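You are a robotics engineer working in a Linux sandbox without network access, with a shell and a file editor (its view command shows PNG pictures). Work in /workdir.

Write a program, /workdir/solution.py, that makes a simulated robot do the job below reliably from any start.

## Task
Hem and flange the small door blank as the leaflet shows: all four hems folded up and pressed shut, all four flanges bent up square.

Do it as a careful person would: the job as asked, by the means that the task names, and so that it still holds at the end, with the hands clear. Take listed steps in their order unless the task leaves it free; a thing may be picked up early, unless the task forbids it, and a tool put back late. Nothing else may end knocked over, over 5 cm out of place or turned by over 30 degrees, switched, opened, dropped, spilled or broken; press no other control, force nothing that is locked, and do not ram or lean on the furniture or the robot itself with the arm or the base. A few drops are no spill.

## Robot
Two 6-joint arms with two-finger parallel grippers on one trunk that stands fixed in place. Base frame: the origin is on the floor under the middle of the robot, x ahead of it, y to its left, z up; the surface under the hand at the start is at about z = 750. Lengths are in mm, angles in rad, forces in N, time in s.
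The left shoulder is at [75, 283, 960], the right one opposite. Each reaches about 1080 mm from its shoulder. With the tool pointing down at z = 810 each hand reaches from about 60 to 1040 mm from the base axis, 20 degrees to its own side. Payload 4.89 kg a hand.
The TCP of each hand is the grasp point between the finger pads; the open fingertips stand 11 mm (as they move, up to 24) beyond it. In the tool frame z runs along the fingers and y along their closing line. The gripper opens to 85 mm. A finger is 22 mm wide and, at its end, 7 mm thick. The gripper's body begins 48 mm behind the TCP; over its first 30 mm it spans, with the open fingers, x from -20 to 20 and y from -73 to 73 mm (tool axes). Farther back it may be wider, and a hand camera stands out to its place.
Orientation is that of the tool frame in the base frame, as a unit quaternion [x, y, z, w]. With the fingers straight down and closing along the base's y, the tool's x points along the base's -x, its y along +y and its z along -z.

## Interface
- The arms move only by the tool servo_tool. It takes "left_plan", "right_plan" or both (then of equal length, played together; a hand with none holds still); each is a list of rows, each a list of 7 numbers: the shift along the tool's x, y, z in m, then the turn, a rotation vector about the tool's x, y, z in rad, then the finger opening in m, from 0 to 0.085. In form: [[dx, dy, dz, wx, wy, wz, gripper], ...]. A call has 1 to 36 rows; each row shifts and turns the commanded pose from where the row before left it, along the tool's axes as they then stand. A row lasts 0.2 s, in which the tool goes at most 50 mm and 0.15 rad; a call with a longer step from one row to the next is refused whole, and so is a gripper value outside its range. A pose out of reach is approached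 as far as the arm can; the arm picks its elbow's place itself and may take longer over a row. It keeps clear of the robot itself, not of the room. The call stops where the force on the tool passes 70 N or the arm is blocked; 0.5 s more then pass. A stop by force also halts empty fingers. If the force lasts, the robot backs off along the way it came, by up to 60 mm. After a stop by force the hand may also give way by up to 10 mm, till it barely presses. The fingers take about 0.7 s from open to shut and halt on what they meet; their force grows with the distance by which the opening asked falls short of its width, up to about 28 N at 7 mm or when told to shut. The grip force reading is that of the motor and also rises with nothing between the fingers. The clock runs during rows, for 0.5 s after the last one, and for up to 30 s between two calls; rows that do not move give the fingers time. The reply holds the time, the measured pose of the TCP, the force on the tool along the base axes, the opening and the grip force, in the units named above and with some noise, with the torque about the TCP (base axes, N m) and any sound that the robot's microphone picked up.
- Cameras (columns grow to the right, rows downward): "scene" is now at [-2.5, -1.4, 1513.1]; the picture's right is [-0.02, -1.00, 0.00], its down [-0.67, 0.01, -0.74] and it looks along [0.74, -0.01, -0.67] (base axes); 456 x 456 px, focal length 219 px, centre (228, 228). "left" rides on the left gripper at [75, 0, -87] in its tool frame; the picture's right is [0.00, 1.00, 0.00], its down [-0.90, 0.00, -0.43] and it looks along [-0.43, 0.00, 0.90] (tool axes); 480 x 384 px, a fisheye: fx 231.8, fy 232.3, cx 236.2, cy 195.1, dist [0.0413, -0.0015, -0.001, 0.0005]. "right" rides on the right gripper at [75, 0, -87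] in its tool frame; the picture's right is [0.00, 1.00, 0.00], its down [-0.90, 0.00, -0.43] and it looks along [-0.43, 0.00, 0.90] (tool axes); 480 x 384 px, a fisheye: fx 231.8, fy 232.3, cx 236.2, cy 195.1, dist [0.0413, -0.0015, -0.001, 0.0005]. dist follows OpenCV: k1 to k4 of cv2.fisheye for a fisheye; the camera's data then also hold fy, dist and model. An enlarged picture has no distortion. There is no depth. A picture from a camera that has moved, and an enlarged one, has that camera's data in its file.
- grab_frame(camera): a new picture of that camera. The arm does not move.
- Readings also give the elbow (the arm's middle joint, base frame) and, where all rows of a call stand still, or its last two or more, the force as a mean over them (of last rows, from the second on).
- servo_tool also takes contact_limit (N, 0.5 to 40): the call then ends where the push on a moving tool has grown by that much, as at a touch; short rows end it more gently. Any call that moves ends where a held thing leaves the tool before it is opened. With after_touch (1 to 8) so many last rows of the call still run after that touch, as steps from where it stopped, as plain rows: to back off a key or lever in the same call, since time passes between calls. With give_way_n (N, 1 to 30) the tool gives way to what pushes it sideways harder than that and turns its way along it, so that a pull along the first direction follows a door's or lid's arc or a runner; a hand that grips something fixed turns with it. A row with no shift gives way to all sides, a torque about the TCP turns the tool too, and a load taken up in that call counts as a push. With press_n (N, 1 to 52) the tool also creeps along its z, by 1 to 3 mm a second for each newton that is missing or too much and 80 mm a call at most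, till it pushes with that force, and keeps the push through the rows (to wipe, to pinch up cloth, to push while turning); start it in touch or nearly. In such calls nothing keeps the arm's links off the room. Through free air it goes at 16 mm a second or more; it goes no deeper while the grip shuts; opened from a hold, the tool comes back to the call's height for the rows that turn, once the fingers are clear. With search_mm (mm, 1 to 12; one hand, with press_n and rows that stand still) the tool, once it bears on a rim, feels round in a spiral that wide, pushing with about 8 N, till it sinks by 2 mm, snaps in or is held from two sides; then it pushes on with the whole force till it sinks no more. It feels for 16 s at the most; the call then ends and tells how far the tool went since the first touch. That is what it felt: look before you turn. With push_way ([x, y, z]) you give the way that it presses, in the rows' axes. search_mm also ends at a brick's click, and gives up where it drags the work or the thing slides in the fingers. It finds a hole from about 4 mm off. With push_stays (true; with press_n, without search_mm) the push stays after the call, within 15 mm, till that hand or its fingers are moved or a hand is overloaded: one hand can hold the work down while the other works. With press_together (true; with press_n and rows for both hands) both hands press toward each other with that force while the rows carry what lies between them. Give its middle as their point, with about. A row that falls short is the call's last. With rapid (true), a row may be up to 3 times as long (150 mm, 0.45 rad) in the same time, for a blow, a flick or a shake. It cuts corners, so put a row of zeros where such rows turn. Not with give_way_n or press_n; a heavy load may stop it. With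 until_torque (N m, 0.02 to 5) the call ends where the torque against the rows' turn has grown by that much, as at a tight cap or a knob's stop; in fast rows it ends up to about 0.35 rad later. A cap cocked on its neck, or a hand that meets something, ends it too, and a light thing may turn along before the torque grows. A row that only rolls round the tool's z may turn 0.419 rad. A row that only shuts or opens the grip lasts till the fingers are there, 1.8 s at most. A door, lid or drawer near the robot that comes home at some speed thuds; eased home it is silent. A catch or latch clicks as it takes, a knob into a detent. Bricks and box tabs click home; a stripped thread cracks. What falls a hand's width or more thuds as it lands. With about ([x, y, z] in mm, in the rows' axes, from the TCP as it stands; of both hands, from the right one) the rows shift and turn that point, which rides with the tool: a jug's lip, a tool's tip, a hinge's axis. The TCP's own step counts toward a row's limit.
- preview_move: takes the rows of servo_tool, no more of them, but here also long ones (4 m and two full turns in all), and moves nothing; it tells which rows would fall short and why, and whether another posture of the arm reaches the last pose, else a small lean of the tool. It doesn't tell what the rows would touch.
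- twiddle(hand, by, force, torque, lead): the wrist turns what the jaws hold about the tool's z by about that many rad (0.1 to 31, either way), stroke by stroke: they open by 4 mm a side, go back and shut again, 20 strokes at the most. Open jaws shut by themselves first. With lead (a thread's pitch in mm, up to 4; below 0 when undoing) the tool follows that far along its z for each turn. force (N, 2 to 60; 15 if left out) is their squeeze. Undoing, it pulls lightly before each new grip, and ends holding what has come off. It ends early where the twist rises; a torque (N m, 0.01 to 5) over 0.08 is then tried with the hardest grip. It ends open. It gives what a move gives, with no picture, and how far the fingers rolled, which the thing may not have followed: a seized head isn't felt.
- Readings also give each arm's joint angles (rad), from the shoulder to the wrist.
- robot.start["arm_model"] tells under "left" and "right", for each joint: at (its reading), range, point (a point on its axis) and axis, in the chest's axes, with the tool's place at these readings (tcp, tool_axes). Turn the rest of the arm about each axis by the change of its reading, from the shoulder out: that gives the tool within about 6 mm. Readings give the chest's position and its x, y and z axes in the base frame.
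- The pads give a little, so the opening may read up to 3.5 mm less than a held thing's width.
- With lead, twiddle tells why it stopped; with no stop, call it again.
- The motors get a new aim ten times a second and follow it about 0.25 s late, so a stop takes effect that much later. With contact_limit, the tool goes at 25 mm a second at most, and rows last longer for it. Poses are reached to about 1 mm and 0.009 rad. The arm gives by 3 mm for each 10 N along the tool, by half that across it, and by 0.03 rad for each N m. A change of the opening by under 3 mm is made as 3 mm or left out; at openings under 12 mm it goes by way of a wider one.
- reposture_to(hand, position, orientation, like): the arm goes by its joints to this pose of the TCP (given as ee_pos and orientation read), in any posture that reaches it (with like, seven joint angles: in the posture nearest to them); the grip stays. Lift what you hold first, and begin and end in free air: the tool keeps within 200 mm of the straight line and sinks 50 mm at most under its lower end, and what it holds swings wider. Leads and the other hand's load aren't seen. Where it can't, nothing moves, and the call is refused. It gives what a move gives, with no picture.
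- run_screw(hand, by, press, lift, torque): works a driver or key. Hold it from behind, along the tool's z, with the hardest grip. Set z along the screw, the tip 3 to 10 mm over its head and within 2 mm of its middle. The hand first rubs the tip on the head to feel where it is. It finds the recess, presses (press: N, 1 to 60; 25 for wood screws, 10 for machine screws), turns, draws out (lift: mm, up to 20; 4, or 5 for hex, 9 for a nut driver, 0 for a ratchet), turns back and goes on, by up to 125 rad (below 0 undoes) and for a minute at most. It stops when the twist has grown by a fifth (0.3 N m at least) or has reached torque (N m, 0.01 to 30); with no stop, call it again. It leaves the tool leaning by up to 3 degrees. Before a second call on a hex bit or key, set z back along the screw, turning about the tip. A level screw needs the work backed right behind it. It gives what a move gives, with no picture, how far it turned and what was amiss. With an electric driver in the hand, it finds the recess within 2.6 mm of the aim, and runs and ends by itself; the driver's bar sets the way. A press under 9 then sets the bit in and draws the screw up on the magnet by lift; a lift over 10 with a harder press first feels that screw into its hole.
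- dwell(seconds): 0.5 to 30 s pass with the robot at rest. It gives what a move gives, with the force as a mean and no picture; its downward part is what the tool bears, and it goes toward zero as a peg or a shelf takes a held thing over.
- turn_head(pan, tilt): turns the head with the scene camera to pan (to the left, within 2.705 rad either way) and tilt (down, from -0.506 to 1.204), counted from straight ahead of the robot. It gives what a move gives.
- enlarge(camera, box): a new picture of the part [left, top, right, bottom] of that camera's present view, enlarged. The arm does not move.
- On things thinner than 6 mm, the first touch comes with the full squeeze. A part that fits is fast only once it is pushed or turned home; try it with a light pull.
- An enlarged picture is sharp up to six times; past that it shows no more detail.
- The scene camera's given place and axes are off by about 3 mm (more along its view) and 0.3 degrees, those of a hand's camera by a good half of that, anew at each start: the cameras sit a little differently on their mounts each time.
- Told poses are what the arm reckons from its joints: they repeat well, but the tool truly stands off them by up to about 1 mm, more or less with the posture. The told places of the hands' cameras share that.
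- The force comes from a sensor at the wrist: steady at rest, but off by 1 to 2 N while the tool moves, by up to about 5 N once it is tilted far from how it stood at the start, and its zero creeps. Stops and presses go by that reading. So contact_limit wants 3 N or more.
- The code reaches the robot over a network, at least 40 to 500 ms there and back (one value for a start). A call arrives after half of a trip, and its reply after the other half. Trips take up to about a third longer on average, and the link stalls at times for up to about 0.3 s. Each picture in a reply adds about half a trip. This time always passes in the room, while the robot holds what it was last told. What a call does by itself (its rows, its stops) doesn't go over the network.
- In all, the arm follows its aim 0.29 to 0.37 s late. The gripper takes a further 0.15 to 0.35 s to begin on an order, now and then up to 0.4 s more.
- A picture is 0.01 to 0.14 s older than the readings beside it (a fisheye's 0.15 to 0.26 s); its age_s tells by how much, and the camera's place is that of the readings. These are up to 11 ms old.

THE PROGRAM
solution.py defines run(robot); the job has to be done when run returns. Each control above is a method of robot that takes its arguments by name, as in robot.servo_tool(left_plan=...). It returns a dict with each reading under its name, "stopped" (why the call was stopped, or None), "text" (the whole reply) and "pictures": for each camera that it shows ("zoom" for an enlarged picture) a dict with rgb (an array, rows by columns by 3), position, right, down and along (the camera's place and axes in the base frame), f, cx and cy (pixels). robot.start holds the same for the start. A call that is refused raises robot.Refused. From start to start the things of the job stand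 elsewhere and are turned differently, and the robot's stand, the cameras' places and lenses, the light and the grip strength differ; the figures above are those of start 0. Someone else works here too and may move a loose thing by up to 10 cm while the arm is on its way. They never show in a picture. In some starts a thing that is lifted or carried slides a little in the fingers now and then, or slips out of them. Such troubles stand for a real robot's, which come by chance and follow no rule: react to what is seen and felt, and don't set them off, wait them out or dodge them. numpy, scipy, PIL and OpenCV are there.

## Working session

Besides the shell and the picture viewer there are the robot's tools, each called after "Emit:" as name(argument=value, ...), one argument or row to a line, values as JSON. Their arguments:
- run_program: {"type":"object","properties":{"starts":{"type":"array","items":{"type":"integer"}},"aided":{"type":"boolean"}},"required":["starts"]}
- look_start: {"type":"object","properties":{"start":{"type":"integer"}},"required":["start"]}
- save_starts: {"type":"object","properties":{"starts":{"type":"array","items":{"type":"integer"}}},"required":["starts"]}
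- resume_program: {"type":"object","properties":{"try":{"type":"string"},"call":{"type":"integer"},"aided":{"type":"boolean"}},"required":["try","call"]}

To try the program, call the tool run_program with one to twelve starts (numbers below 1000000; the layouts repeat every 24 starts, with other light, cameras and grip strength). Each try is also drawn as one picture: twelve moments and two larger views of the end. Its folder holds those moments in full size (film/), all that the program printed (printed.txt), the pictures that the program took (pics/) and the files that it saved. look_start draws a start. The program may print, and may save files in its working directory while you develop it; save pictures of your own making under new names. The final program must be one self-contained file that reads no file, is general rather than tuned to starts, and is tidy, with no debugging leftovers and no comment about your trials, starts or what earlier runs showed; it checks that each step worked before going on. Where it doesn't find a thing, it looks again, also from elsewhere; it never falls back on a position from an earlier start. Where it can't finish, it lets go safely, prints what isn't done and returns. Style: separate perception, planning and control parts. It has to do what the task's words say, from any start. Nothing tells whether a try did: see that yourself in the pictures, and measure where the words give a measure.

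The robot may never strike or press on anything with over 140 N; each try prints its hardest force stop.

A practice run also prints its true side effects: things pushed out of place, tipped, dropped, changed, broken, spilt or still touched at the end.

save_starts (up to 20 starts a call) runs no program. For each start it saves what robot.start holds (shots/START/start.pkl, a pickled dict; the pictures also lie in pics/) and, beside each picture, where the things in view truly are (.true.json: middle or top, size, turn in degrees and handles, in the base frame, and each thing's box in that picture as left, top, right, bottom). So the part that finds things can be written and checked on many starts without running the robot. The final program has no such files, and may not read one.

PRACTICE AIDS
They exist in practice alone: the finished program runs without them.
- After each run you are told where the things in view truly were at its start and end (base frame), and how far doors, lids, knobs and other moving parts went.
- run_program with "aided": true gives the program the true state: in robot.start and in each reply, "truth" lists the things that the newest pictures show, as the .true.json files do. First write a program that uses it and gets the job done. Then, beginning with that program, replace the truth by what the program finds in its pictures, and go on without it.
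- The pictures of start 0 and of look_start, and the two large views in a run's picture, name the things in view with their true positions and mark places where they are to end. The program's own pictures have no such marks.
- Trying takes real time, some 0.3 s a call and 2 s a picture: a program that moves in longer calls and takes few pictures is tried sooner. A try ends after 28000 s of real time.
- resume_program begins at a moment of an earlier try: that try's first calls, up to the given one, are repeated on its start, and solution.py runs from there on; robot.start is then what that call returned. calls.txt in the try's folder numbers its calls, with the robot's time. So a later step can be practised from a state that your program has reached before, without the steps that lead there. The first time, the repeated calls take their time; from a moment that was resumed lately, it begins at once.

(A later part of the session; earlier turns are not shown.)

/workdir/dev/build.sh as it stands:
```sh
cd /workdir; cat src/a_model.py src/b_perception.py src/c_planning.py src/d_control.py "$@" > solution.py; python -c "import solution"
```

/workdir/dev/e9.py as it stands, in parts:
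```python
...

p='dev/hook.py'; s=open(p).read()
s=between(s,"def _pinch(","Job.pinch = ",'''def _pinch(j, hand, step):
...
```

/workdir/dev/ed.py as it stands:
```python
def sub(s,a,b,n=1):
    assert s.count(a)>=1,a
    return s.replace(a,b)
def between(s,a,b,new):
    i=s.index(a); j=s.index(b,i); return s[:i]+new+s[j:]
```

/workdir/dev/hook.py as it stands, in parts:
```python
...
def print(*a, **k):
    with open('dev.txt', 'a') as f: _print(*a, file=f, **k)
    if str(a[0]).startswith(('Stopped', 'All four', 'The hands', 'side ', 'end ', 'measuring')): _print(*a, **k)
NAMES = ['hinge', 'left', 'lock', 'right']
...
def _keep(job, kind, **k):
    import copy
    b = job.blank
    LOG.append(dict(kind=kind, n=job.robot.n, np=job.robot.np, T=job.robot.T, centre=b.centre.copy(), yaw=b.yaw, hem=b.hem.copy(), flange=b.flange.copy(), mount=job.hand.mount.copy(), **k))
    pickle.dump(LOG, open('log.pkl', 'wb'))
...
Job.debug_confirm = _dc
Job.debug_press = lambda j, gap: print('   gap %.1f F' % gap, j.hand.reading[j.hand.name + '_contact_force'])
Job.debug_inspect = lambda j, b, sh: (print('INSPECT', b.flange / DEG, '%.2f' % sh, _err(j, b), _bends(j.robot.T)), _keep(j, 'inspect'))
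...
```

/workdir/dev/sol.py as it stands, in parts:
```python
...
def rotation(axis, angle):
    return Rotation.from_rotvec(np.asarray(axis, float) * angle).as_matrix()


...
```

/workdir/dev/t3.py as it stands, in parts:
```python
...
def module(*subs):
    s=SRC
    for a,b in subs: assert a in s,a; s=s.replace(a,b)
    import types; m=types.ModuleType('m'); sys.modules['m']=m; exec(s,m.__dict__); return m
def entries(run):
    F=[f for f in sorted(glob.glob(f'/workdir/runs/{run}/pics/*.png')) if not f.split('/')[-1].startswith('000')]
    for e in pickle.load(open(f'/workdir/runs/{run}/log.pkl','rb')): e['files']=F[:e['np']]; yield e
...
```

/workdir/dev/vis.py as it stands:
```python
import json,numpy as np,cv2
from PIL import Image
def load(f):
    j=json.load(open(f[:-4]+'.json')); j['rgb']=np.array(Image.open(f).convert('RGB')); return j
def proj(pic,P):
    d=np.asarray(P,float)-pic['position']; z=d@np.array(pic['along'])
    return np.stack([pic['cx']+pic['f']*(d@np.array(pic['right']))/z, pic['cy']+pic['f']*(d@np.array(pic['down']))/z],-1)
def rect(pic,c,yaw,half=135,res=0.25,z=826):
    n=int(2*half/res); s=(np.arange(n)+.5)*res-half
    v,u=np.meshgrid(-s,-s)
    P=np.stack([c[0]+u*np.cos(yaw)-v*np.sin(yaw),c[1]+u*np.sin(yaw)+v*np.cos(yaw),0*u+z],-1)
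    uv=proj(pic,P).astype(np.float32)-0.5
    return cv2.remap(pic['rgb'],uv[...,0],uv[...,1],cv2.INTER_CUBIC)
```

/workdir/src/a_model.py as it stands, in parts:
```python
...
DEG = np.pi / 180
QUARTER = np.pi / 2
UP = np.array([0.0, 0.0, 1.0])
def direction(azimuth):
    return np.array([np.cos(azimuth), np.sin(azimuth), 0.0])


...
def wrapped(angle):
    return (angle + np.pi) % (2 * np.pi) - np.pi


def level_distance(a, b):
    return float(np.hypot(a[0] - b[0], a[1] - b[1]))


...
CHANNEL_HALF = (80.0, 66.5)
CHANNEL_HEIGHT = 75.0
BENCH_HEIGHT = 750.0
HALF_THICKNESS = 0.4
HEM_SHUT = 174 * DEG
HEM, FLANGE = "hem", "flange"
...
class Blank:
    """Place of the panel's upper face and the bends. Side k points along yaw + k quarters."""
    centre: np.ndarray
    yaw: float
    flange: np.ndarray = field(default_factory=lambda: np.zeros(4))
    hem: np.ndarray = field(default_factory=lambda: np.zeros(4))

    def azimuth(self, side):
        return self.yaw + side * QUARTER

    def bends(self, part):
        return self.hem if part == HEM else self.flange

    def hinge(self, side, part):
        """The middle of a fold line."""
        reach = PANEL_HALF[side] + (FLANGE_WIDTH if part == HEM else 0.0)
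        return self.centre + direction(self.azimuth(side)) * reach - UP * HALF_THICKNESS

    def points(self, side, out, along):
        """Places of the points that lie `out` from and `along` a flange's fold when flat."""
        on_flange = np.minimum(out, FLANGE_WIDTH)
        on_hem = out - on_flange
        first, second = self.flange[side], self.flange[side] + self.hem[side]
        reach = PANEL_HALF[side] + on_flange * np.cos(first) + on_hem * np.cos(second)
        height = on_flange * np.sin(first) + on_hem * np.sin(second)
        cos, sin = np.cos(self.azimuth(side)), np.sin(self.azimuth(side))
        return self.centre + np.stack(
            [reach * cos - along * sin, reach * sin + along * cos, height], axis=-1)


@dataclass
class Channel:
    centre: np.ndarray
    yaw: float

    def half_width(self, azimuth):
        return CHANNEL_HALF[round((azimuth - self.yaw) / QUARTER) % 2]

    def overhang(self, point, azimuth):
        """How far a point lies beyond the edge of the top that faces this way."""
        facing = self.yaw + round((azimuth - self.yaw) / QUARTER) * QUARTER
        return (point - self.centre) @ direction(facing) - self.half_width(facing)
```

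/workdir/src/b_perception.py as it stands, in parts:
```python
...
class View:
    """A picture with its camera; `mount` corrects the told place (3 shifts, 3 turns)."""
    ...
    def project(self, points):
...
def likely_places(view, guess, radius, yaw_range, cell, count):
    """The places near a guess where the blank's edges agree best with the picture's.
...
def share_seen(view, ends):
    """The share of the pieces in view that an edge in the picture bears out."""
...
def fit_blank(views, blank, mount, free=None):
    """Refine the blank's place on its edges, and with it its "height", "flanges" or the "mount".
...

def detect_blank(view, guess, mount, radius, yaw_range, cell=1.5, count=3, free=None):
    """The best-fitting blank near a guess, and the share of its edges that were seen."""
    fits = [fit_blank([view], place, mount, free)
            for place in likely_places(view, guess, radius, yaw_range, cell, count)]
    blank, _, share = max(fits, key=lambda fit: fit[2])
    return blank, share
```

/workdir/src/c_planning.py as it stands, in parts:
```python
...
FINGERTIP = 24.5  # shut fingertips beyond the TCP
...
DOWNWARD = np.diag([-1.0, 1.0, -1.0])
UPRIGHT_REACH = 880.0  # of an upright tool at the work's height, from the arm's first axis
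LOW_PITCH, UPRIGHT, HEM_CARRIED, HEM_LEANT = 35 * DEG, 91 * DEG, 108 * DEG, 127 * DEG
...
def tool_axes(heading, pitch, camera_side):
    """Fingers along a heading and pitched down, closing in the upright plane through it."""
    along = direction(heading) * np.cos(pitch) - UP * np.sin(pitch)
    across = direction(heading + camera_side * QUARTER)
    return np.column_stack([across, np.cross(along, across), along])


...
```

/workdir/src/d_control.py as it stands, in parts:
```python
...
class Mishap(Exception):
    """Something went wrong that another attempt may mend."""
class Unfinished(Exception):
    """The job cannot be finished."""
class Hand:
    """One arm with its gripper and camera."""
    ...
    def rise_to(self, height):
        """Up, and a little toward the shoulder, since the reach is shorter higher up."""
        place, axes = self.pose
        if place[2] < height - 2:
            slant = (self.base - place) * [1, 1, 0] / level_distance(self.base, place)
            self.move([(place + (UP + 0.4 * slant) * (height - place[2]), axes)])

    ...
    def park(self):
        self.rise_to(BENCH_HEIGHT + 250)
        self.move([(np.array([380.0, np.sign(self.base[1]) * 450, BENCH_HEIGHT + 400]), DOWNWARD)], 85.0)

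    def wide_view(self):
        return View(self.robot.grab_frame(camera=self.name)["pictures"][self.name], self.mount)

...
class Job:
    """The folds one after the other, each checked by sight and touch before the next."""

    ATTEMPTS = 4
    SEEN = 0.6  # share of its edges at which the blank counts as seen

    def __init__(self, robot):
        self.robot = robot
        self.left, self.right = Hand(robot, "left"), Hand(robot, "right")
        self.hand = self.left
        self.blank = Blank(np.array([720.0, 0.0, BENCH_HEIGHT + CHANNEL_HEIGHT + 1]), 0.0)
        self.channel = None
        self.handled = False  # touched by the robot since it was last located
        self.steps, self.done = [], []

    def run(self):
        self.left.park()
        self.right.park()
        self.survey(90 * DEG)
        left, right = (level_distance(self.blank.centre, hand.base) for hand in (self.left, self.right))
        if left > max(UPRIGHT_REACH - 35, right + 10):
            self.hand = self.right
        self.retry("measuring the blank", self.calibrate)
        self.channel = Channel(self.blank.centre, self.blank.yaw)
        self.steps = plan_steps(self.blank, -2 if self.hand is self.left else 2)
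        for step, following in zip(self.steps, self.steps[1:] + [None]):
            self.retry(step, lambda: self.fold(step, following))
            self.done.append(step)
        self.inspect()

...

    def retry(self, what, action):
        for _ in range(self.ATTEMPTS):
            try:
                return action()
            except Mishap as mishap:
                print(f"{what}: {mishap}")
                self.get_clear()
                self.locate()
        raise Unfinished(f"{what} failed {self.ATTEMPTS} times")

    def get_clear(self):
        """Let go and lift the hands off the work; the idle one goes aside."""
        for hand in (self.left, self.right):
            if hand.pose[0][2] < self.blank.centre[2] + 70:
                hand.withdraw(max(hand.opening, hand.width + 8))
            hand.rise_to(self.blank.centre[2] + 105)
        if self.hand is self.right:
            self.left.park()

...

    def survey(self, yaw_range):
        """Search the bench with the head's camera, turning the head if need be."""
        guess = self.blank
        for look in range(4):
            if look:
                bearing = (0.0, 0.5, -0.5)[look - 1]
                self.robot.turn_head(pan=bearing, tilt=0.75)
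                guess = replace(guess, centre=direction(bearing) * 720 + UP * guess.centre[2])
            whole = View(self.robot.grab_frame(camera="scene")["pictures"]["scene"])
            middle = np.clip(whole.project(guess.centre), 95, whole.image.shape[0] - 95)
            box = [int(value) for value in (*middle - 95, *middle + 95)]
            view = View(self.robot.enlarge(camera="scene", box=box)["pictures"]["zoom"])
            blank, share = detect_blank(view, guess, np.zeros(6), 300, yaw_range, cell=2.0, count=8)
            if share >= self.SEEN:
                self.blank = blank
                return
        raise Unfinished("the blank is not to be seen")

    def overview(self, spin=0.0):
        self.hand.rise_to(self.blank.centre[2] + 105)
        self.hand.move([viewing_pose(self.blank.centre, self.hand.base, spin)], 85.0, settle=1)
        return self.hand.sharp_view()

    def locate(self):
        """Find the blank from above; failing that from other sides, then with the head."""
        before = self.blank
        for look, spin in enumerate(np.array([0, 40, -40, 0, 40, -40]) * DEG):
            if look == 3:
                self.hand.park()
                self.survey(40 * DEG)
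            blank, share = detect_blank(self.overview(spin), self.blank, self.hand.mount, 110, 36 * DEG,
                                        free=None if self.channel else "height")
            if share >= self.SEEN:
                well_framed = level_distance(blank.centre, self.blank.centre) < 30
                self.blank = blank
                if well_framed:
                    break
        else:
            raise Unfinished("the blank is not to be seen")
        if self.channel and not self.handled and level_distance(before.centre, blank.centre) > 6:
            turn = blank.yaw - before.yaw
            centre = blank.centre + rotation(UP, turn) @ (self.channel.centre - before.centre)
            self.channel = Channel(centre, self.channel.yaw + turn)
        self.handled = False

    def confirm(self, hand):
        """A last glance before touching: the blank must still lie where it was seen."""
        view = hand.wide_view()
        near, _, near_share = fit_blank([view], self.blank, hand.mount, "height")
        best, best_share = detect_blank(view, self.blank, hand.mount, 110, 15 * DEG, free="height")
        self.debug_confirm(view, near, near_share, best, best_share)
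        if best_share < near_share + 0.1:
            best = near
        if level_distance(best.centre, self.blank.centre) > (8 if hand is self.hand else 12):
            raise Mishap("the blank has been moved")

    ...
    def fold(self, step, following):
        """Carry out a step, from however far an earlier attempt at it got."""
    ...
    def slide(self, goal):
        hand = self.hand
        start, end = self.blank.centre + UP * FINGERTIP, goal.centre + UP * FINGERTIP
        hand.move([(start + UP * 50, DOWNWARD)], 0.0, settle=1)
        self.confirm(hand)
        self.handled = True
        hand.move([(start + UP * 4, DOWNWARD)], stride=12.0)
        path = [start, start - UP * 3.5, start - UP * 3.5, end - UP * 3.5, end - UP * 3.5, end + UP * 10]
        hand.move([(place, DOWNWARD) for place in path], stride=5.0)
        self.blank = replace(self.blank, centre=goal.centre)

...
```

```bash
cd /workdir/dev && cat > t8.py <<'EOF'
from t3 import *
M=module(); cv2=M.cv2
ims=[]
for run in ('021_start6','021_start4'):
    row=[]
    for e in entries(run):
        if e['kind']!='low': continue
        v=M.View(load(e['files'][-1]),e['mount']); im=np.array(v.picture['rgb']).copy()
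        R=M.rotation(M.UP,e['yaw'])
        for x in(-80,80):
            for y in(-66.5,66.5):
                for z in(-1,-76):
                    a=v.project(e['centre']+R@[x,y,z]); cv2.circle(im,(int(a[0]*8-4),int(a[1]*8-4)),10,(255,0,0),-1,cv2.LINE_AA,3)
        row.append(np.rot90(im,int(sys.argv[1])))
    ims.append(np.hstack(row))
print(e['T'].get('channel offcut'))
Image.fromarray(np.vstack(ims)).save('/workdir/pics/m.png')
EOF
python t8.py 1
```

```text
{'name': 'channel offcut', 'centre': [728.0, -141.0, 787.0], 'size': [133.0, 160.0, 75.0], 'yaw': -96.0, 'tilt': 0, 'foot_top_z': [750.0, 825.0]}
```

View /workdir/pics/m.png

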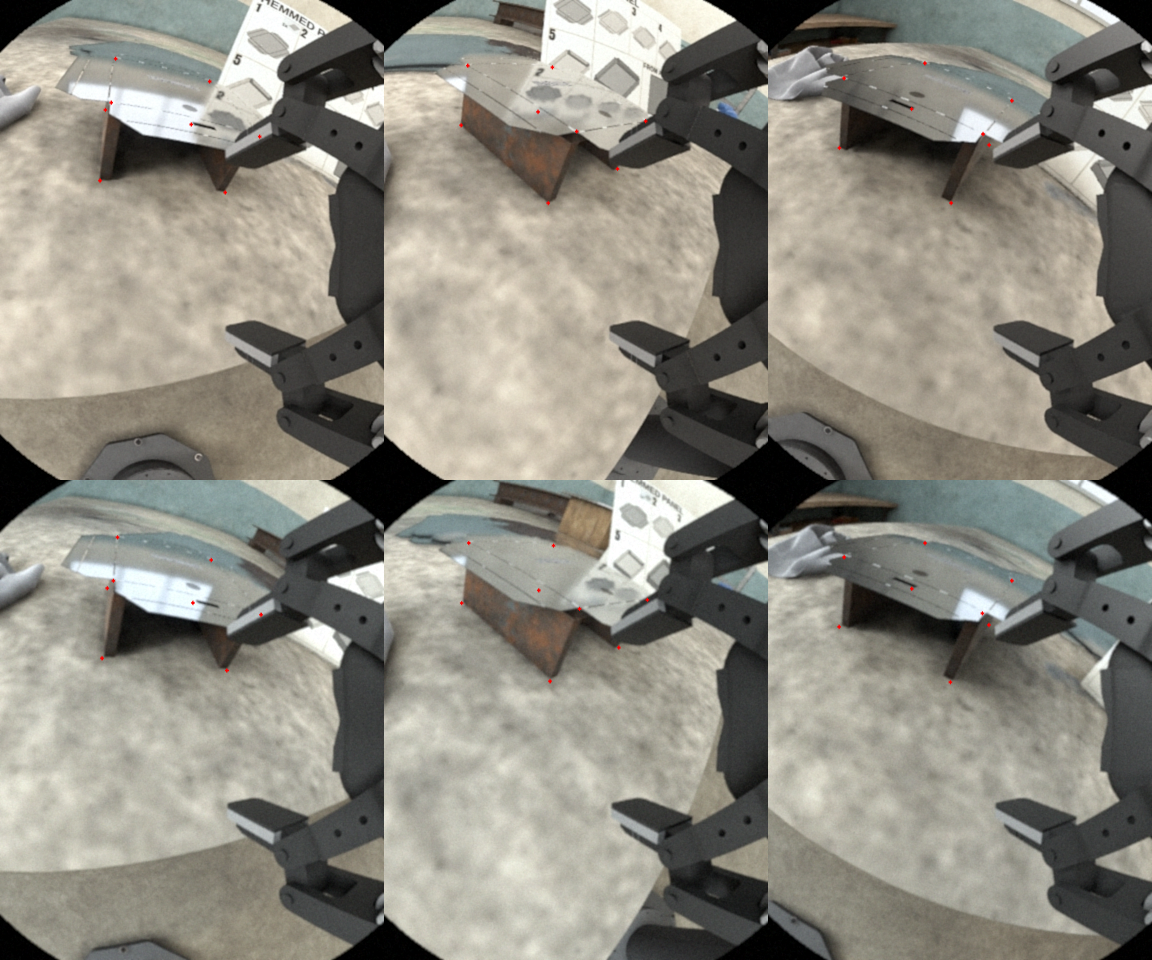

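```bash
cd /workdir && cat > dev/e11.py <<'EOF'
import sys; sys.path.insert(0,'dev')
from ed import *
p='src/a_model.py'; s=open(p).read()
s=sub(s,'''    """Place of the panel's upper face and the bends. Side k points along yaw + k quarters."""
''','''    """Place of the panel's upper face, and the bends. Side k points along yaw + k quarters.

    Copies made with `replace` are other places of the same blank: they share its bends.
    """
''')
s=sub(s,'''class Channel:
    centre: np.ndarray
    yaw: float
''','''class Channel:
    """Place of the channel offcut's top; yaw is the way its walls run."""
    centre: np.ndarray
    yaw: float

    @property
    def left_wall(self):
        """The way that the wall on the robot's left faces."""
        return min((self.yaw + QUARTER, self.yaw - QUARTER), key=lambda way: abs(wrapped(way - 2.0)))

    def carried_along(self, before, after):
        """The channel, if it has gone with the blank from one place to another."""
        turn = after.yaw - before.yaw
        return Channel(after.centre + rotation(UP, turn) @ (self.centre - before.centre), self.yaw + turn)
''')
open(p,'w').write(s)

p='src/b_perception.py'; s=open(p).read()
s=between(s,"def detect_blank(","    blank, _, share = max(",'''def detect_blank(view, guess, mount, radius, yaw_range, cell=1.5, count=3, free=None):
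    """The best-fitting blank near a guess, and the share of its edges that were seen."""
    fits = [fit_blank([view], place, mount, free)
            for place in likely_places(view, guess, radius, yaw_range, cell, count)]
''')
s=s.rstrip()+'''


def wall_edges(channel):
    """The foot and the lower ends of the channel's left wall, in pieces."""
    (length, width), facing = CHANNEL_HALF, channel.left_wall
    foot = channel.centre + direction(facing) * width - UP * (CHANNEL_HEIGHT + HALF_THICKNESS)
    along = direction(facing + QUARTER) * length
    lines = [np.linspace(foot - along, foot + along, 9)]
    lines += [np.linspace(end + UP * 4, end + UP * 44, 6) for end in (foot - along, foot + along)]
    return np.concatenate([np.stack([line[:-1], line[1:]], axis=1) for line in lines])


def detect_channel(view, guesses):
    """The best-fitting channel close to any of the guesses, and the share of its edges seen."""
    steps = np.arange(-8.0, 8.1, 1.0)
    places = [replace(guess, centre=guess.centre + [x, y, 0]) for guess in guesses
              for x in steps for y in steps]
    shares = [share_seen(view, wall_edges(place)) for place in places]
    return places[np.argmax(shares)], max(shares)


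'''
open(p,'w').write(s)

p='src/c_planning.py'; s=open(p).read()
s=s.rstrip()+'''


def side_viewing_pose(blank, channel):
    """The left hand low beside the blank, so that its camera looks under it."""
    axes = tool_axes(channel.left_wall + np.pi, LOW_PITCH, 1)
    return blank.centre + direction(channel.left_wall) * 185 - axes[:, 0] * 45, axes


'''
open(p,'w').write(s)

p='src/d_control.py'; s=open(p).read()
s=sub(s,"        self.handled = False  # touched by the robot since it was last located\n","")
s=sub(s,"        self.handled = True\n","")
s=between(s,"        if self.channel and not self.handled","    def confirm(",'''        if self.channel and level_distance(expected.centre, self.blank.centre) > 11:
            self.locate_channel(self.channel.carried_along(expected, self.blank))

    def locate_channel(self, other):
        """Look under a blank that has moved: is the channel where it was, or at the other place?"""
        self.hand.park()
        for guess in (self.channel, other):
            place, axes = side_viewing_pose(self.blank, guess)
            self.left.move([(place + UP * 110, axes), (place, axes)], 0.0, settle=1)
            channel, share = detect_channel(self.left.wide_view(), (self.channel, other))
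            self.debug_channel(channel, share, other)
            self.get_clear()
            if share >= self.SEEN:
                self.channel = channel
                return
        raise Unfinished("the channel is not to be seen")

''')
s=sub(s,"        before = self.blank\n        for look, spin","        expected = self.blank\n        for look, spin")
s=between(s,"        left, right = (level_distance","        self.steps = plan_steps",'''        left, right = (level_distance(self.blank.centre, hand.base) for hand in (self.left, self.right))
        if left > max(UPRIGHT_REACH - 35, right + 10):
            self.hand = self.right
        first_seen = self.blank
        self.retry("measuring the blank", self.calibrate)
        self.channel = Channel(self.blank.centre, self.blank.yaw)
        if level_distance(first_seen.centre, self.blank.centre) > 20:
            self.locate_channel(Channel(np.append(first_seen.centre[:2], self.blank.centre[2]), first_seen.yaw))
''')
s=between(s,"    def survey(","    def overview(",'''    def survey(self, yaw_range):
        """Search the bench with the head's camera, turning the head if need be."""
        guess, sightings = self.blank, []
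        for bearing in (None, 0.0, 0.5, -0.5):
            if bearing is not None:
                self.robot.turn_head(pan=bearing, tilt=0.75)
                guess = replace(guess, centre=direction(bearing) * WORK_DISTANCE + UP * guess.centre[2])
            whole = View(self.robot.grab_frame(camera="scene")["pictures"]["scene"])
            middle = np.clip(whole.project(guess.centre), 95, whole.image.shape[0] - 95)
            box = [int(value) for value in (*middle - 95, *middle + 95)]
            view = View(self.robot.enlarge(camera="scene", box=box)["pictures"]["zoom"])
            sightings.append(detect_blank(view, guess, np.zeros(6), 240, yaw_range, cell=2.0, count=8))
            if sightings[-1][1] >= self.SEEN:
                break
        blank, share = max(sightings, key=lambda sighting: sighting[1])
        if share < self.GLIMPSED:
            raise Unfinished("the blank is not to be seen")
        self.blank = blank

''')
s=sub(s,'''    SEEN = 0.6  # share of its edges at which the blank counts as seen
''','''    SEEN, GLIMPSED = 0.6, 0.45  # shares of a thing's edges: enough to act on, or to look closer
''')
s=sub(s,"np.array([720.0, 0.0,","np.array([WORK_DISTANCE, 0.0,")
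open(p,'w').write(s)
p='src/a_model.py'; s=open(p).read()
s=sub(s,"BENCH_HEIGHT = 750.0\n","BENCH_HEIGHT = 750.0\nWORK_DISTANCE = 660.0  # the middle of the arms' reach, where the search begins\n")
open(p,'w').write(s)

p='dev/hook.py'; s=open(p).read()
s=sub(s,"Job.debug_press =",'''def _dch(j, c, sh, other):
    t = j.robot.T.get('channel offcut')
    print('   CHANNEL', c.centre, '%.1f sh%.2f' % (c.yaw / DEG, sh), 'old', j.channel.centre[:2], 'other', other.centre[:2], 'true', t and (t['centre'], t['yaw'])); _keep(j, 'channel', old=(j.channel.centre, j.channel.yaw), other=(other.centre, other.yaw))
Job.debug_channel = _dch
Job.debug_press =''')
s=sub(s,"'measuring'))","'measuring', 'FAULT'))")
open(p,'w').write(s)
EOF
python dev/e11.py
cat > dev/fault.py <<'EOF'

# fault injection: the robot itself plays the other worker, behind the Job's back
def _slide_blank(job, hand, d):
    keep, op = hand.pose, hand.opening
    start = job.blank.centre + UP * FINGERTIP; end = start + [*d, 0]
    hand.rise_to(930); hand.move([(start + UP * 70, DOWNWARD)], 0.0, settle=1); hand.move([(start + UP * 4, DOWNWARD)], stride=12.0)
    hand.move([(p, DOWNWARD) for p in [start, start - UP * 3.5, start - UP * 3.5, end - UP * 3.5, end - UP * 3.5, end + UP * 10]], stride=5.0)
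    hand.move([(end + UP * 90, DOWNWARD), keep], op, settle=1)
def _push_channel(job, hand, d):
    keep, op = hand.pose, hand.opening
    c = job.channel or Channel(job.blank.centre, job.blank.yaw); axes = tool_axes(c.left_wall + np.pi, 25 * DEG, 1); n = direction(c.left_wall)
    at = lambda r, z: (c.centre + n * r + UP * z, axes)
    hand.rise_to(930); hand.move([at(200, 110), at(170, -10), at(150, -38)], 0.0, settle=1)
    hand.move([at(90, -38), at(89 - d, -38)], stride=5.0); hand.move([at(150, -38), at(170, -10), at(200, 110)], stride=20.0); hand.move([keep], op, settle=1)
_conf = Job.confirm
def _confirm(j, hand):
    j.nc = getattr(j, 'nc', 0) + 1
    f = FAULTS.get(('confirm', j.nc))
    if f: print('FAULT', f[0].__name__, f[1]); f[0](j, hand, f[1])
    _conf(j, hand)
Job.confirm = _confirm
_tp = turning_path
_turn = Job.turn
def _turn2(j, step, goal, cs, pitch):
    j.nt = getattr(j, 'nt', 0) + 1
    f = FAULTS.get(('turn', j.nt))
    if not f: return _turn(j, step, goal, cs, pitch)
    print('FAULT drop at', f)
    hand = j.hand; mv = hand.move
    def move(path, *a, **k):
        del hand.move
        mv(path[:int(len(path) * f)], settle=1); mv([hand.pose], 8.0, settle=1); hand.opening = 0.0
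        raise Mishap('the thing left the tool')
    hand.move = move
    _turn(j, step, goal, cs, pitch)
Job.turn = _turn2
_bh = Job.bend_home
_rp = raising_path
def raising_path(blank, step, cs):
    p = _rp(blank, step, cs)
    return p[:-3] if FAULTS.get('under') == (step.part, step.side) else p
FAULTS = {}
_run2 = run
def run(robot):
    FAULTS.update(choose(robot)); _run2(robot)
EOF
cat > dev/x4.py <<'EOF'
def choose(robot):
    y = [t for t in robot.start['truth'] if 'lock end hem' in t['name']][0]['pivot'][1]
    if y > 40: return {('confirm', 2): (_slide_blank, (25, -22)), ('confirm', 6): (_push_channel, 45), ('turn', 3): 0.4, ('turn', 7): 0.55}
    return {('confirm', 1): (_slide_blank, (-20, 28)), ('confirm', 5): (_slide_blank, (-25, 15)), ('confirm', 13): (_push_channel, 35), ('turn', 2): 0.3}
EOF
sh dev/build.sh dev/hook.py dev/fault.py dev/x4.py
```

```text
(no output)
```

Emit:
run_program(
  starts=[25,30],
  aided=true,
)

```text
start 25: the program ran to its end; ended at 71 s after 31 calls; force stops 0; side effects: none; picture: runs/022_start25/film.png
truly, at the start (base frame, mm): lock end hem of the small door blank middle [636.0, 75.0, 826.0], turned to -0.0 degrees (shut 0.0, open 90.0); lock end flange of the small door blank middle [657.0, 75.0, 826.0], turned to -0.0 degrees (shut 0.0, open 90.0); left side hem of the small door blank middle [752.0, 180.0, 826.0], turned to -0.0 degrees (shut 0.0, open 90.0); left side flange of the small door blank middle [752.0, 158.0, 826.0], turned to -0.0 degrees (shut 0.0, open 90.0); right side hem of the small door blank middle [754.0, -27.0, 826.0], turned to -0.0 degrees (shut 0.0, open 90.0); right side flange of the small door blank middle [754.0, -5.0, 826.0], turned to -0.0 degrees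 (shut 0.0, open 90.0); small door blank middle [753.0, 77.0, 826.0], turned -89.0 degrees; channel offcut middle [753.0, 77.0, 787.0], turned -89.0 degrees; leaflet middle [871.0, -353.0, 883.0], turned -106.0 degrees; cotton rag middle [817.0, 339.0, 765.0], its own corners [[818.0, 400.0, 751.0], [915.0, 344.0, 755.0], [843.0, 278.0, 761.0], [701.0, 388.0, 751.0]], 36% lying open; hinge end flange of the small door blank middle [849.0, 78.0, 826.0], turned to -0.0 degrees (shut 0.0, open 90.0)
truly, at the end (base frame, mm): 
truly, parts that move: lock end hem of the small door blank turns from 0 (shut) to 90 (open) degrees: -0 at the start, -0 to -0 on the way, -0 at the end; lock end flange of the small door blank turns from 0 (shut) to 90 (open) degrees: -0 at the start, -0 to -0 on the way, 0 at the end; left side hem of the small door blank turns from 0 (shut) to 90 (open) degrees: -0 at the start, -0 to -0 on the way, -0 at the end; left side flange of the small door blank turns from 0 (shut) to 90 (open) degrees: -0 at the start, -0 to -0 on the way, 0 at the end; right side hem of the small door blank turns from 0 (shut) to 90 (open) degrees: -0 at the start, -0 to -0 on the way, -0 at the end; right side flange of the small door blank turns from 0 (shut) to 90 (open) degrees: -0 at the start, -0 to -0 on the way, -0 at the end; hinge end flange of the small door blank turns from 0 (shut) to 90 (open) degrees: -0 at the start, -0 to -0 on the way, -0 at the end; hinge end hem of the small door blank turns from 0 (shut) to 90 (open) degrees: -0 at the start, -0 to -0 on the way, -0 at the end
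FAULT _slide_blank (25, -22)
side hem 1: the blank has been moved
Stopped: the left arm fell short. Not done: side hem 1, side hem 2, end hem 1, end hem 2, side flange 2, side flange 1, end flange 1, end flange 2.

start 30: the program ran to its end; ended at 339 s after 159 calls; force stops 0; side effects: none; picture: runs/022_start30/film.png
truly, at the start (base frame, mm): right side hem of the small door blank middle [641.0, -128.0, 826.0], turned to -0.0 degrees (shut 0.0, open 90.0); right side flange of the small door blank middle [642.0, -107.0, 826.0], turned to -0.0 degrees (shut 0.0, open 90.0); leaflet middle [766.0, -361.0, 883.0], turned -112.0 degrees; small door blank middle [646.0, -25.0, 826.0], turned -93.0 degrees; lock end flange of the small door blank middle [550.0, -21.0, 826.0], turned to -0.0 degrees (shut 0.0, open 90.0); hinge end flange of the small door blank middle [742.0, -30.0, 826.0], turned to -0.0 degrees (shut 0.0, open 90.0); channel offcut middle [646.0, -25.0, 787.0], turned -93.0 degrees; lock end hem of the small door blank middle [529.0, -20.0, 826.0], turned to -0.0 degrees (shut 0.0, open 90.0); hinge end hem of the small door blank middle [763.0, -30.0, 826.0], turned to -0.0 degrees (shut 0.0, open 90.0); left side hem of the small door blank middle [650.0, 78.0, 826.0], turned to -0.0 degrees (shut 0.0, open 90.0); left side flange of the small door blank middle [649.0, 56.0, 826.0], turned to -0.0 degrees (shut 0.0, open 90.0); cotton rag middle [724.0, 233.0, 765.0], its own corners [[729.0, 294.0, 751.0], [822.0, 233.0, 755.0], [747.0, 171.0, 761.0], [612.0, 289.0, 751.0]], 36% lying open
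truly, at the end (base frame, mm): left side hem of the small door blank middle [622.0, 56.0, 826.0], turned to 174.0 degrees (shut 0.0, open 90.0); left side flange of the small door blank middle [621.0, 49.0, 826.0], turned to -0.1 degrees (shut 0.0, open 90.0); small door blank middle [616.0, -32.0, 826.0], turned -94.0 degrees; lock end flange of the small door blank middle [520.0, -26.0, 826.0], turned to -0.0 degrees (shut 0.0, open 90.0); lock end hem of the small door blank middle [499.0, -24.0, 826.0], turned to -0.0 degrees (shut 0.0, open 90.0); channel offcut middle [646.0, -33.0, 787.0], turned -93.0 degrees; hinge end flange of the small door blank middle [711.0, -39.0, 826.0], turned to -0.0 degrees (shut 0.0, open 90.0); hinge end hem of the small door blank middle [718.0, -39.0, 826.0], turned to 174.0 degrees (shut 0.0, open 90.0); cotton rag middle [724.0, 233.0, 765.0], its own corners [[729.0, 294.0, 751.0], [822.0, 233.0, 755.0], [736.0, 182.0, 774.0], [612.0, 289.0, 751.0]], 37% lying open; right side flange of the small door blank middle [610.0, -114.0, 826.0], turned to -0.0 degrees (shut 0.0, open 90.0); right side hem of the small door blank middle [610.0, -121.0, 826.0], turned to 174.0 degrees (shut 0.0, open 90.0)
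truly, parts that move: right side hem of the small door blank turns from 0 (shut) to 90 (open) degrees: -0 at the start, -0 to 174 on the way, 174 at the end; right side flange of the small door blank turns from 0 (shut) to 90 (open) degrees: -0 at the start, -0.1 to 0.1 on the way, -0 at the end; lock end flange of the small door blank turns from 0 (shut) to 90 (open) degrees: -0 at the start, -0 to -0 on the way, -0 at the end; hinge end flange of the small door blank turns from 0 (shut) to 90 (open) degrees: -0 at the start, -0.1 to -0 on the way, -0 at the end; lock end hem of the small door blank turns from 0 (shut) to 90 (open) degrees: -0 at the start, -0 to -0 on the way, -0 at the end; hinge end hem of the small door blank turns from 0 (shut) to 90 (open) degrees: -0 at the start, -0 to 174 on the way, 174 at the end; left side hem of the small door blank turns from 0 (shut) to 90 (open) degrees: -0 at the start, -0 to 174 on the way, 174 at the end; left side flange of the small door blank turns from 0 (shut) to 90 (open) degrees: -0 at the start, -0.3 to -0 on the way, -0.1 at the end
FAULT _slide_blank (-20, 28)
measuring the blank: the blank has been moved
FAULT _slide_blank (-25, 15)
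side hem 1: the blank has been moved
FAULT drop at 0.3
side hem 1: the thing left the tool
FAULT _push_channel 35
end hem 2: the left arm fell short
Stopped: the left arm fell short. Not done: end hem 2, side flange 2, side flange 1, end flange 1, end flange 2.
The hands could not be parked: the left arm fell short.
```

```bash
cd /workdir && for s in 25 30; do echo "--- $s"; sed -e 's/ *w[0-9.]* \[[^]]*\]//g' runs/022_start$s/dev.txt | grep -v "CONF\|gap" | cut -c1-330; done
```

```text
--- 25
 #4 t5 LOC [751.7  78.4 826. ] 0.4 sh0.63   
 #6 t12 LOC [750.4  74.9 827.1] 0.5 sh0.93 err [-2.6 -1.8] -0.2  
CAL left [752.   75.8 825.8] err [-1.  -0.7] 0.0 [1.1 0.3 2.5] [-0.3  0.2 -0. ]
== side hem 1 1 left
FAULT _slide_blank (25, -22)
side hem 1: the blank has been moved
   NOTE 29 None ['left hand out of reach, approached as far as the arm can: row 23 (row 23: joint 6 at its end (1 is at the shoulder); short by 14.0 mm and 0.105 rad)']
Stopped: the left arm fell short. Not done: side hem 1, side hem 2, end hem 1, end hem 2, side flange 2, side flange 1, end flange 1, end flange 2.
--- 30
 #4 t5 LOC [644.1 -28.2 826. ] -2.6 sh0.91   
 #6 t11 LOC [646.3 -25.4 823.9] -2.6 sh0.92 err [ 0.3 -0.3] -0.1  
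FAULT _slide_blank (-20, 28)
measuring the blank: the blank has been moved
 #18 t30 LOC [628.2   1.2 823.6] -2.3 sh0.98 err [0.2 1.2] -0.1  
 #20 t33 LOC [628.3   0.8 822.5] -2.2 sh0.92 err [0.3 0.8] 0.0  
CAL left [627.6   0.2 825.5] err [-0.4  0.2] -0.1 [-0.   0.  -1.4] [0.2 0.1 0. ]
   CHANNEL [646.1 -26.2 825.5] -2.6 sh0.96 old [627.6   0.2] other [644.1 -28.2] true ([646.0, -25.0, 787.0], -93.0)
== side hem 1 1 left
 #44 t83 LOC [645.4 -23.6 825.5] -2.4 sh0.91 err [-0.6  0.5] 0.1  ch [-0.1  1.2]
 #58 t118 LOC [624.5 -23.3 825.5] -92.7 sh0.90 err [ 0.5 -0.1] -0.0 h1=124.2 ch [-0.1  1.2]
FAULT _slide_blank (-25, 15)
side hem 1: the blank has been moved
   CHANNEL [646.1 -24.2 825.5] -2.6 sh0.94 old [646.1 -26.2] other [620.9 -11.6] true ([646.0, -25.0, 787.0], -93.0)
 #75 t153 LOC [599.3  -8.7 825.5] -92.7 sh0.92 err [-0.2  0.2] -0.0 h1=124.2 ch [-0.1 -0.8]
== side hem 1 1 left
FAULT drop at 0.3
side hem 1: the thing left the tool
 #86 t174 LOC [618.8 -18.8 825.5] -92.3 sh0.96 err [1.  0.1] 0.1 h1=110.8 ch [-0.1 -0.8]
== side hem 1 1 left
 #96 t196 LOC [624.2 -23.9 825.5] -92.2 sh0.90 err [0.9 0.1] 0.2 h1=123.5 ch [-0.1 -0.8]
 #104 t210 LOC [629.4 -24.5 825.5] -92.3 sh0.92 err [-0.3  0.4] 0.0  ch [-0.1 -0.8]
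== side hem 2 3 left
 #119 t252 LOC [625.6 -23.1 825.5] -272.8 sh0.93 err [ 0.6 -0.1] -0.1 h3=122.9 ch [-0.1 -0.8]
 #127 t265 LOC [630.8 -23.7 825.5] -272.8 sh0.91 err [-0.2  0.2] -0.1  ch [-0.1 -0.8]
== end hem 1 0 left
 #141 t299 LOC [611.2 -21.7 825.5] -362.5 sh0.88 err [0.5 0.3] 0.2 h0=123.6 ch [-0.1 -0.8]
 #149 t314 LOC [615.4 -21.1 825.5] -362.7 sh0.86 err [-0.5  0.9] -0.0  ch [-0.1 -0.8]
== end hem 2 2 left
FAULT _push_channel 35
   NOTE 153 None ['left hand out of reach, approached as far as the arm can: row 17 (row 17: joint 6 at its end (1 is at the shoulder); short by 7.0 mm and 0.017 rad)']
end hem 2: the left arm fell short
   NOTE 157 None ['left hand out of reach, approached as far as the arm can: row 2 (row 2: joint 6 at its end (1 is at the shoulder); short by 7.0 mm and 0.122 rad)']
Stopped: the left arm fell short. Not done: end hem 2, side flange 2, side flange 1, end flange 1, end flange 2.
   NOTE 159 None ['left hand out of reach, approached as far as the arm can: row 1 (row 1: joint 6 at its end (1 is at the shoulder); short by 8.0 mm and 0.07 rad)']
The hands could not be parked: the left arm fell short.
```

```bash
cd /workdir && cat dev/mock.py dev/kin.py; sed -n 24,31p runs/022_start25/calls.txt; python - <<'EOF'
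import pickle
s=pickle.load(open('/workdir/shots/1/start.pkl','rb')); print(s['arm_model']['left'])
EOF
```

```text
import sys; from kin import Kin,S
import sol; from sol import *
class Fake:
    class Refused(Exception): pass
    def __init__(s):
        s.start=dict(S); s.K={n:Kin(S,n) for n in('left','right')}; s.q={n:s.K[n].q0.copy() for n in s.K}; s.r=dict(S); s.worst={}; s.tag='init'
    def servo_tool(s,contact_limit=None,**kw):
        (k,rows),=kw.items(); n=k[:-5]; p=np.array(s.r[n+'_ee_pos']); R=Rotation.from_quat(s.r[n+'_orientation']).as_matrix()
        for w in rows:
            assert np.linalg.norm(w[:3])<=0.05 and np.linalg.norm(w[3:6])<=.15
            p=p+R@w[:3]*1000; R=R@Rotation.from_rotvec(w[3:6]).as_matrix()
            s.q[n],e,P=s.K[n].ik(p,R,s.q[n]); s.worst.setdefault(s.tag,[]).append([e,*s.q[n],min(P[3][2],P[4][2])])
        s.r=dict(s.r); s.r[n+'_ee_pos']=p; s.r[n+'_orientation']=Rotation.from_matrix(R).as_quat(); s.r[n+'_width']=2.0 if rows[-1][6]==0 else rows[-1][6]*1000
        s.r['stopped']='touch' if contact_limit else None; s.r['text']=''
        if contact_limit: s.r[n+'_ee_pos']=p+[0,0,10]
        return s.r
def test(x,y,yaw):
    F=Fake(); j=Job(F); j.blank=Blank(np.array([x,y,826.]),yaw*DEG)
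    Hand.sharp_view=lambda s:None; j.survey=lambda *a:None; j.confirm=lambda h:None; j.debug_inspect=lambda *a:None
    sol.detect_blank=lambda v,b,*a,**k:(b,1); sol.fit_blank=lambda v,b,m,*a:(b,m,1)
    def dp(g): j.hand.reading[j.hand.name+'_ee_pos']+=0
    def press(side):
        h=j.hand; h.move([press_pose(j.blank,side,9,45)],0.); h.move([press_pose(j.blank,side,10,-9)]); j.blank.hem[side]=HEM_SHUT; j.locate()
    j.press=press; f=j.fold
    def fold(a,b): F.tag=str(a); f(a,b)
    j.fold=fold; j.run()
    W={k:np.array(v) for k,v in F.worst.items()}; A=np.vstack(list(W.values()))
    print((x,y,yaw),j.hand.name,'elbow %.2f..%.2f j6 %.2f..%.2f j7 %.2f..%.2f wz %.0f'%(A[:,3].min(),A[:,3].max(),A[:,5].min(),A[:,5].max(),A[:,6].min(),A[:,6].max(),A[:,7].min()),{k:(round(float(v[:,0].max()),1),round(float(v[:,3].min()),2)) for k,v in W.items() if v[:,0].max()>0.3 or v[:,3].min()<0.3})
if __name__=='__main__':
  for a in [(812,0,0),(812,-20,-5),(800,-175,-10),(800,175,10),(620,135,10),(620,-135,-10),(715,-110,-8),(770,-40,5),(728,-141,-6)]: test(*a)
import pickle, numpy as np
from lib import *
S=pickle.load(open('/workdir/shots/0/start.pkl','rb'))
class Kin:
    def __init__(s,S,name):
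        m=S['arm_model'][name]; k=[0,1,3,4,5,6]
        s.q0=np.array(m['at'])[k]; s.rng=np.array(m['range'])[k]
        s.pt=np.array(m['point'])[k]+[0,0,960]; s.ax=np.array(m['axis'])[k]; s.ax/=np.linalg.norm(s.ax,axis=1)[:,None]
        s.tcp=np.array(m['tcp'])+[0,0,960]; s.R0=Rot.from_matrix(np.array(m['tool_axes']).T).as_matrix()
    def fk(s,q):
        R=np.eye(3); t=np.zeros(3); P=[];A=[]
        for i in range(6):
            P.append(R@s.pt[i]+t); A.append(R@s.ax[i])
            Q=rv(s.ax[i],q[i]-s.q0[i]); t=t+R@(s.pt[i]-Q@s.pt[i]); R=R@Q
        return R@s.tcp+t,R@s.R0,np.array(P),np.array(A)
    def ik(s,p,R,q):
        q=q.copy()
        for it in range(60):
            p1,R1,P,A=s.fk(q)
            e=np.r_[(p-p1)/300,Rot.from_matrix(R@R1.T).as_rotvec()]
            if np.linalg.norm(e)<1e-4: break
            J=np.vstack([np.cross(A,p1-P).T/300,A.T])
            d=np.linalg.solve(J.T@J+1e-4*np.eye(6),J.T@e); d*=min(1,0.3/np.abs(d).max())
            q+=d; q[2]=max(q[2],0.03)
        return q,np.linalg.norm(e)*300,P
def walk(K,poses,q):
    out=[]
    for p,R in poses:
        q,e,P=K.ik(p,R,q); out.append(np.r_[q,e,P[3][2],P[4][2]])
    return np.array(out)
def fold_turn(c,H,r_h,p0,pturn,pend,turn,shift,side,r=29):
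    poses=[]
    def pose(c,H,a):
        R=toolR(H,np.radians(a),side); h=np.array([np.cos(H),np.sin(H),0]); return c-h*r_h-R[:,2]*r,R
    for a in np.linspace(90,p0,5): poses.append(pose(c,H,a))
    p,R=pose(c,H,p0); poses.append((p-R[:,2]*40,R))
    for a in np.linspace(p0,90,5): poses.append(pose(c,H,a))
    for s in np.linspace(0,1,10): poses.append(pose(c+shift*s,H+turn*s,90+(pturn-90)*min(1,2*s)))
    poses.append(pose(c+shift,H+turn,pend))
    poses.append(pose(c+shift,H+turn,90))
    return poses
if __name__=='__main__':
    K=Kin(S,'left'); pi=np.pi
    for cx,cy in [(630,-20),(630,180),(800,-20),(800,180),(720,60)]:
        c=np.array([cx,cy,826.]); print(c)
        f=np.array([-25,0,0]); 
        for name,args in dict(
            op1=(c,-pi/2,96,35,108,130,-pi/2,f,-1),
            op2=(c+f,0,96,35,108,130,pi/2,np.array([10,30,0]),1),
            op3=(c+[-15,30,0],0,110,35,108,130,pi,np.array([-17,-30,0]),1),
            op3b=(c+[-15,30,0],0,110,35,108,130,-pi,np.array([-17,-30,0]),-1),
            op5=(c+[-15,0,0],0,68,35,90,90,-pi,np.array([0,0,0]),-1),
            op7=(c+[-5,0,0],0,82,35,90,90,-pi,np.array([-20,0,0]),-1),
            ).items():
            poses=fold_turn(*args); q=K.q0.copy(); q[5]={1:-1.3,-1:1.8}[args[-1]] if args[1]==0 else 0.2
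            o=walk(K,poses,q)
            print('  ',name,'elbow',o[:,2].min().round(2),o[:,2].max().round(2),'j5',o[:,3].max().round(2),'j6',o[:,4].min().round(2),o[:,4].max().round(2),'j7',o[:,5].min().round(2),o[:,5].max().round(2),'err',o[:,6].max().round(1),'at',o[:,2].argmin(),'wz',o[:,7].min().round())
24 49.7 s grab_frame
25 51.7 s servo_tool
26 53.7 s servo_tool
27 54.2 s enlarge
28 58.7 s servo_tool
29 64.2 s servo_tool
30 65.8 s servo_tool
31 71.2 s servo_tool
{'at': [0.00419, -0.03142, 0.0, 1.5872, 1.55631, 1.57027, 0.00489], 'range': [[-2.96706, 2.96706], [-1.65806, 1.95477], [0.0, 0.0], [0.03491, 2.86234], [-1.15192, 4.76475], [-2.96706, 2.96706], [-3.05433, 3.05433]], 'point': [[60.0, 420.0, 0.0], [59.4, 282.0, 0.0], [59.4, 282.0, 0.0], [46.6, 413.1, 424.8], [438.6, 411.4, 430.7], [438.1, 284.4, 430.7], [538.1, 284.0, 330.7]], 'axis': [[0.0, 0.0, -1.0], [0.0041, 1.0, 0.0], [0.0, 0.0, 0.0], [0.0041, 1.0, 0.0], [-0.0041, -1.0, 0.0], [1.0, -0.0041, 0.0005], [-0.0005, 0.0005, 1.0]], 'slides': [False, False, False, False, False, False, False], 'tcp': [538.2, 283.9, 188.7], 'tool_axes': [[-1.0, -0.0008, -0.0005], [-0.0008, 1.0, -0.0005], [0.0005, -0.0005, -1.0]]}
```

```bash
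cd /workdir && cat > dev/e12.py <<'EOF'
import sys; sys.path.insert(0,'dev')
from ed import *
p='src/c_planning.py'; s=open(p).read()
s=sub(s,"tool_axes(channel.left_wall + np.pi, LOW_PITCH, 1)","tool_axes(channel.left_wall + np.pi, LOW_PITCH, -1)")
open(p,'w').write(s)
p='src/d_control.py'; s=open(p).read()
s=between(s,"    def retry(","    def get_clear(",'''    def retry(self, what, action):
        """Do something; after a mishap let go, look again and carry on from what is seen."""
        for attempt in range(self.ATTEMPTS):
            try:
                if attempt:
                    self.get_clear()
                    self.locate()
                return action()
            except Mishap as mishap:
                print(f"{what}: {mishap}")
        raise Unfinished(f"{what} failed {self.ATTEMPTS} times")

''')
s=sub(s,"ATTEMPTS = 4","ATTEMPTS = 5")
open(p,'w').write(s)
p='dev/fault.py'; s=open(p).read()
s=sub(s,"25 * DEG, 1)","25 * DEG, -1)")
open(p,'w').write(s)
p='dev/mock.py'; s=open(p).read()
s=sub(s,"    def fold(a,b): F.tag=str(a); f(a,b)","    Hand.wide_view=lambda s:None; sol.detect_channel=lambda v,g:(g[0],1); j.debug_channel=lambda *a:None; j.bend_home=lambda *a:None\n    def fold(a,b):\n        F.tag=str(a); f(a,b); F.tag='chan'; j.locate_channel(j.channel)")
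s=sub(s,"j.debug_inspect=lambda *a:None","j.debug_inspect=lambda *a:None; j.pinch=lambda *a:None")
open(p,'w').write(s)
EOF
python dev/e12.py; cat src/*.py > dev/sol.py && timeout 550 python dev/mock.py 2>&1 | tail -15; sh dev/build.sh dev/hook.py dev/fault.py dev/x4.py
```

```text
(812, 0, 0) left elbow 0.39..1.91 j6 0.61..2.05 j7 -1.27..2.03 wz 902 {}
(812, -20, -5) right elbow 0.25..1.98 j6 0.61..2.12 j7 -1.21..2.11 wz 905 {'side flange 2': (0.0, 0.25)}
(800, -175, -10) right elbow 0.48..2.12 j6 0.61..2.04 j7 -1.28..2.01 wz 902 {}
(800, 175, 10) left elbow 0.79..2.12 j6 0.62..2.04 j7 -1.28..2.01 wz 902 {}
(620, 135, 10) left elbow 1.49..2.46 j6 0.62..2.27 j7 -1.19..2.24 wz 909 {}
(620, -135, -10) left elbow 0.76..2.03 j6 0.61..2.17 j7 -1.17..2.16 wz 906 {}
(715, -110, -8) left elbow 0.51..1.92 j6 0.61..2.08 j7 -1.24..2.07 wz 903 {}
(770, -40, 5) right elbow 0.59..2.11 j6 0.61..1.92 j7 -1.36..1.89 wz 900 {}
(728, -141, -6) right elbow 0.83..2.26 j6 0.61..2.06 j7 -1.29..2.01 wz 903 {}
```

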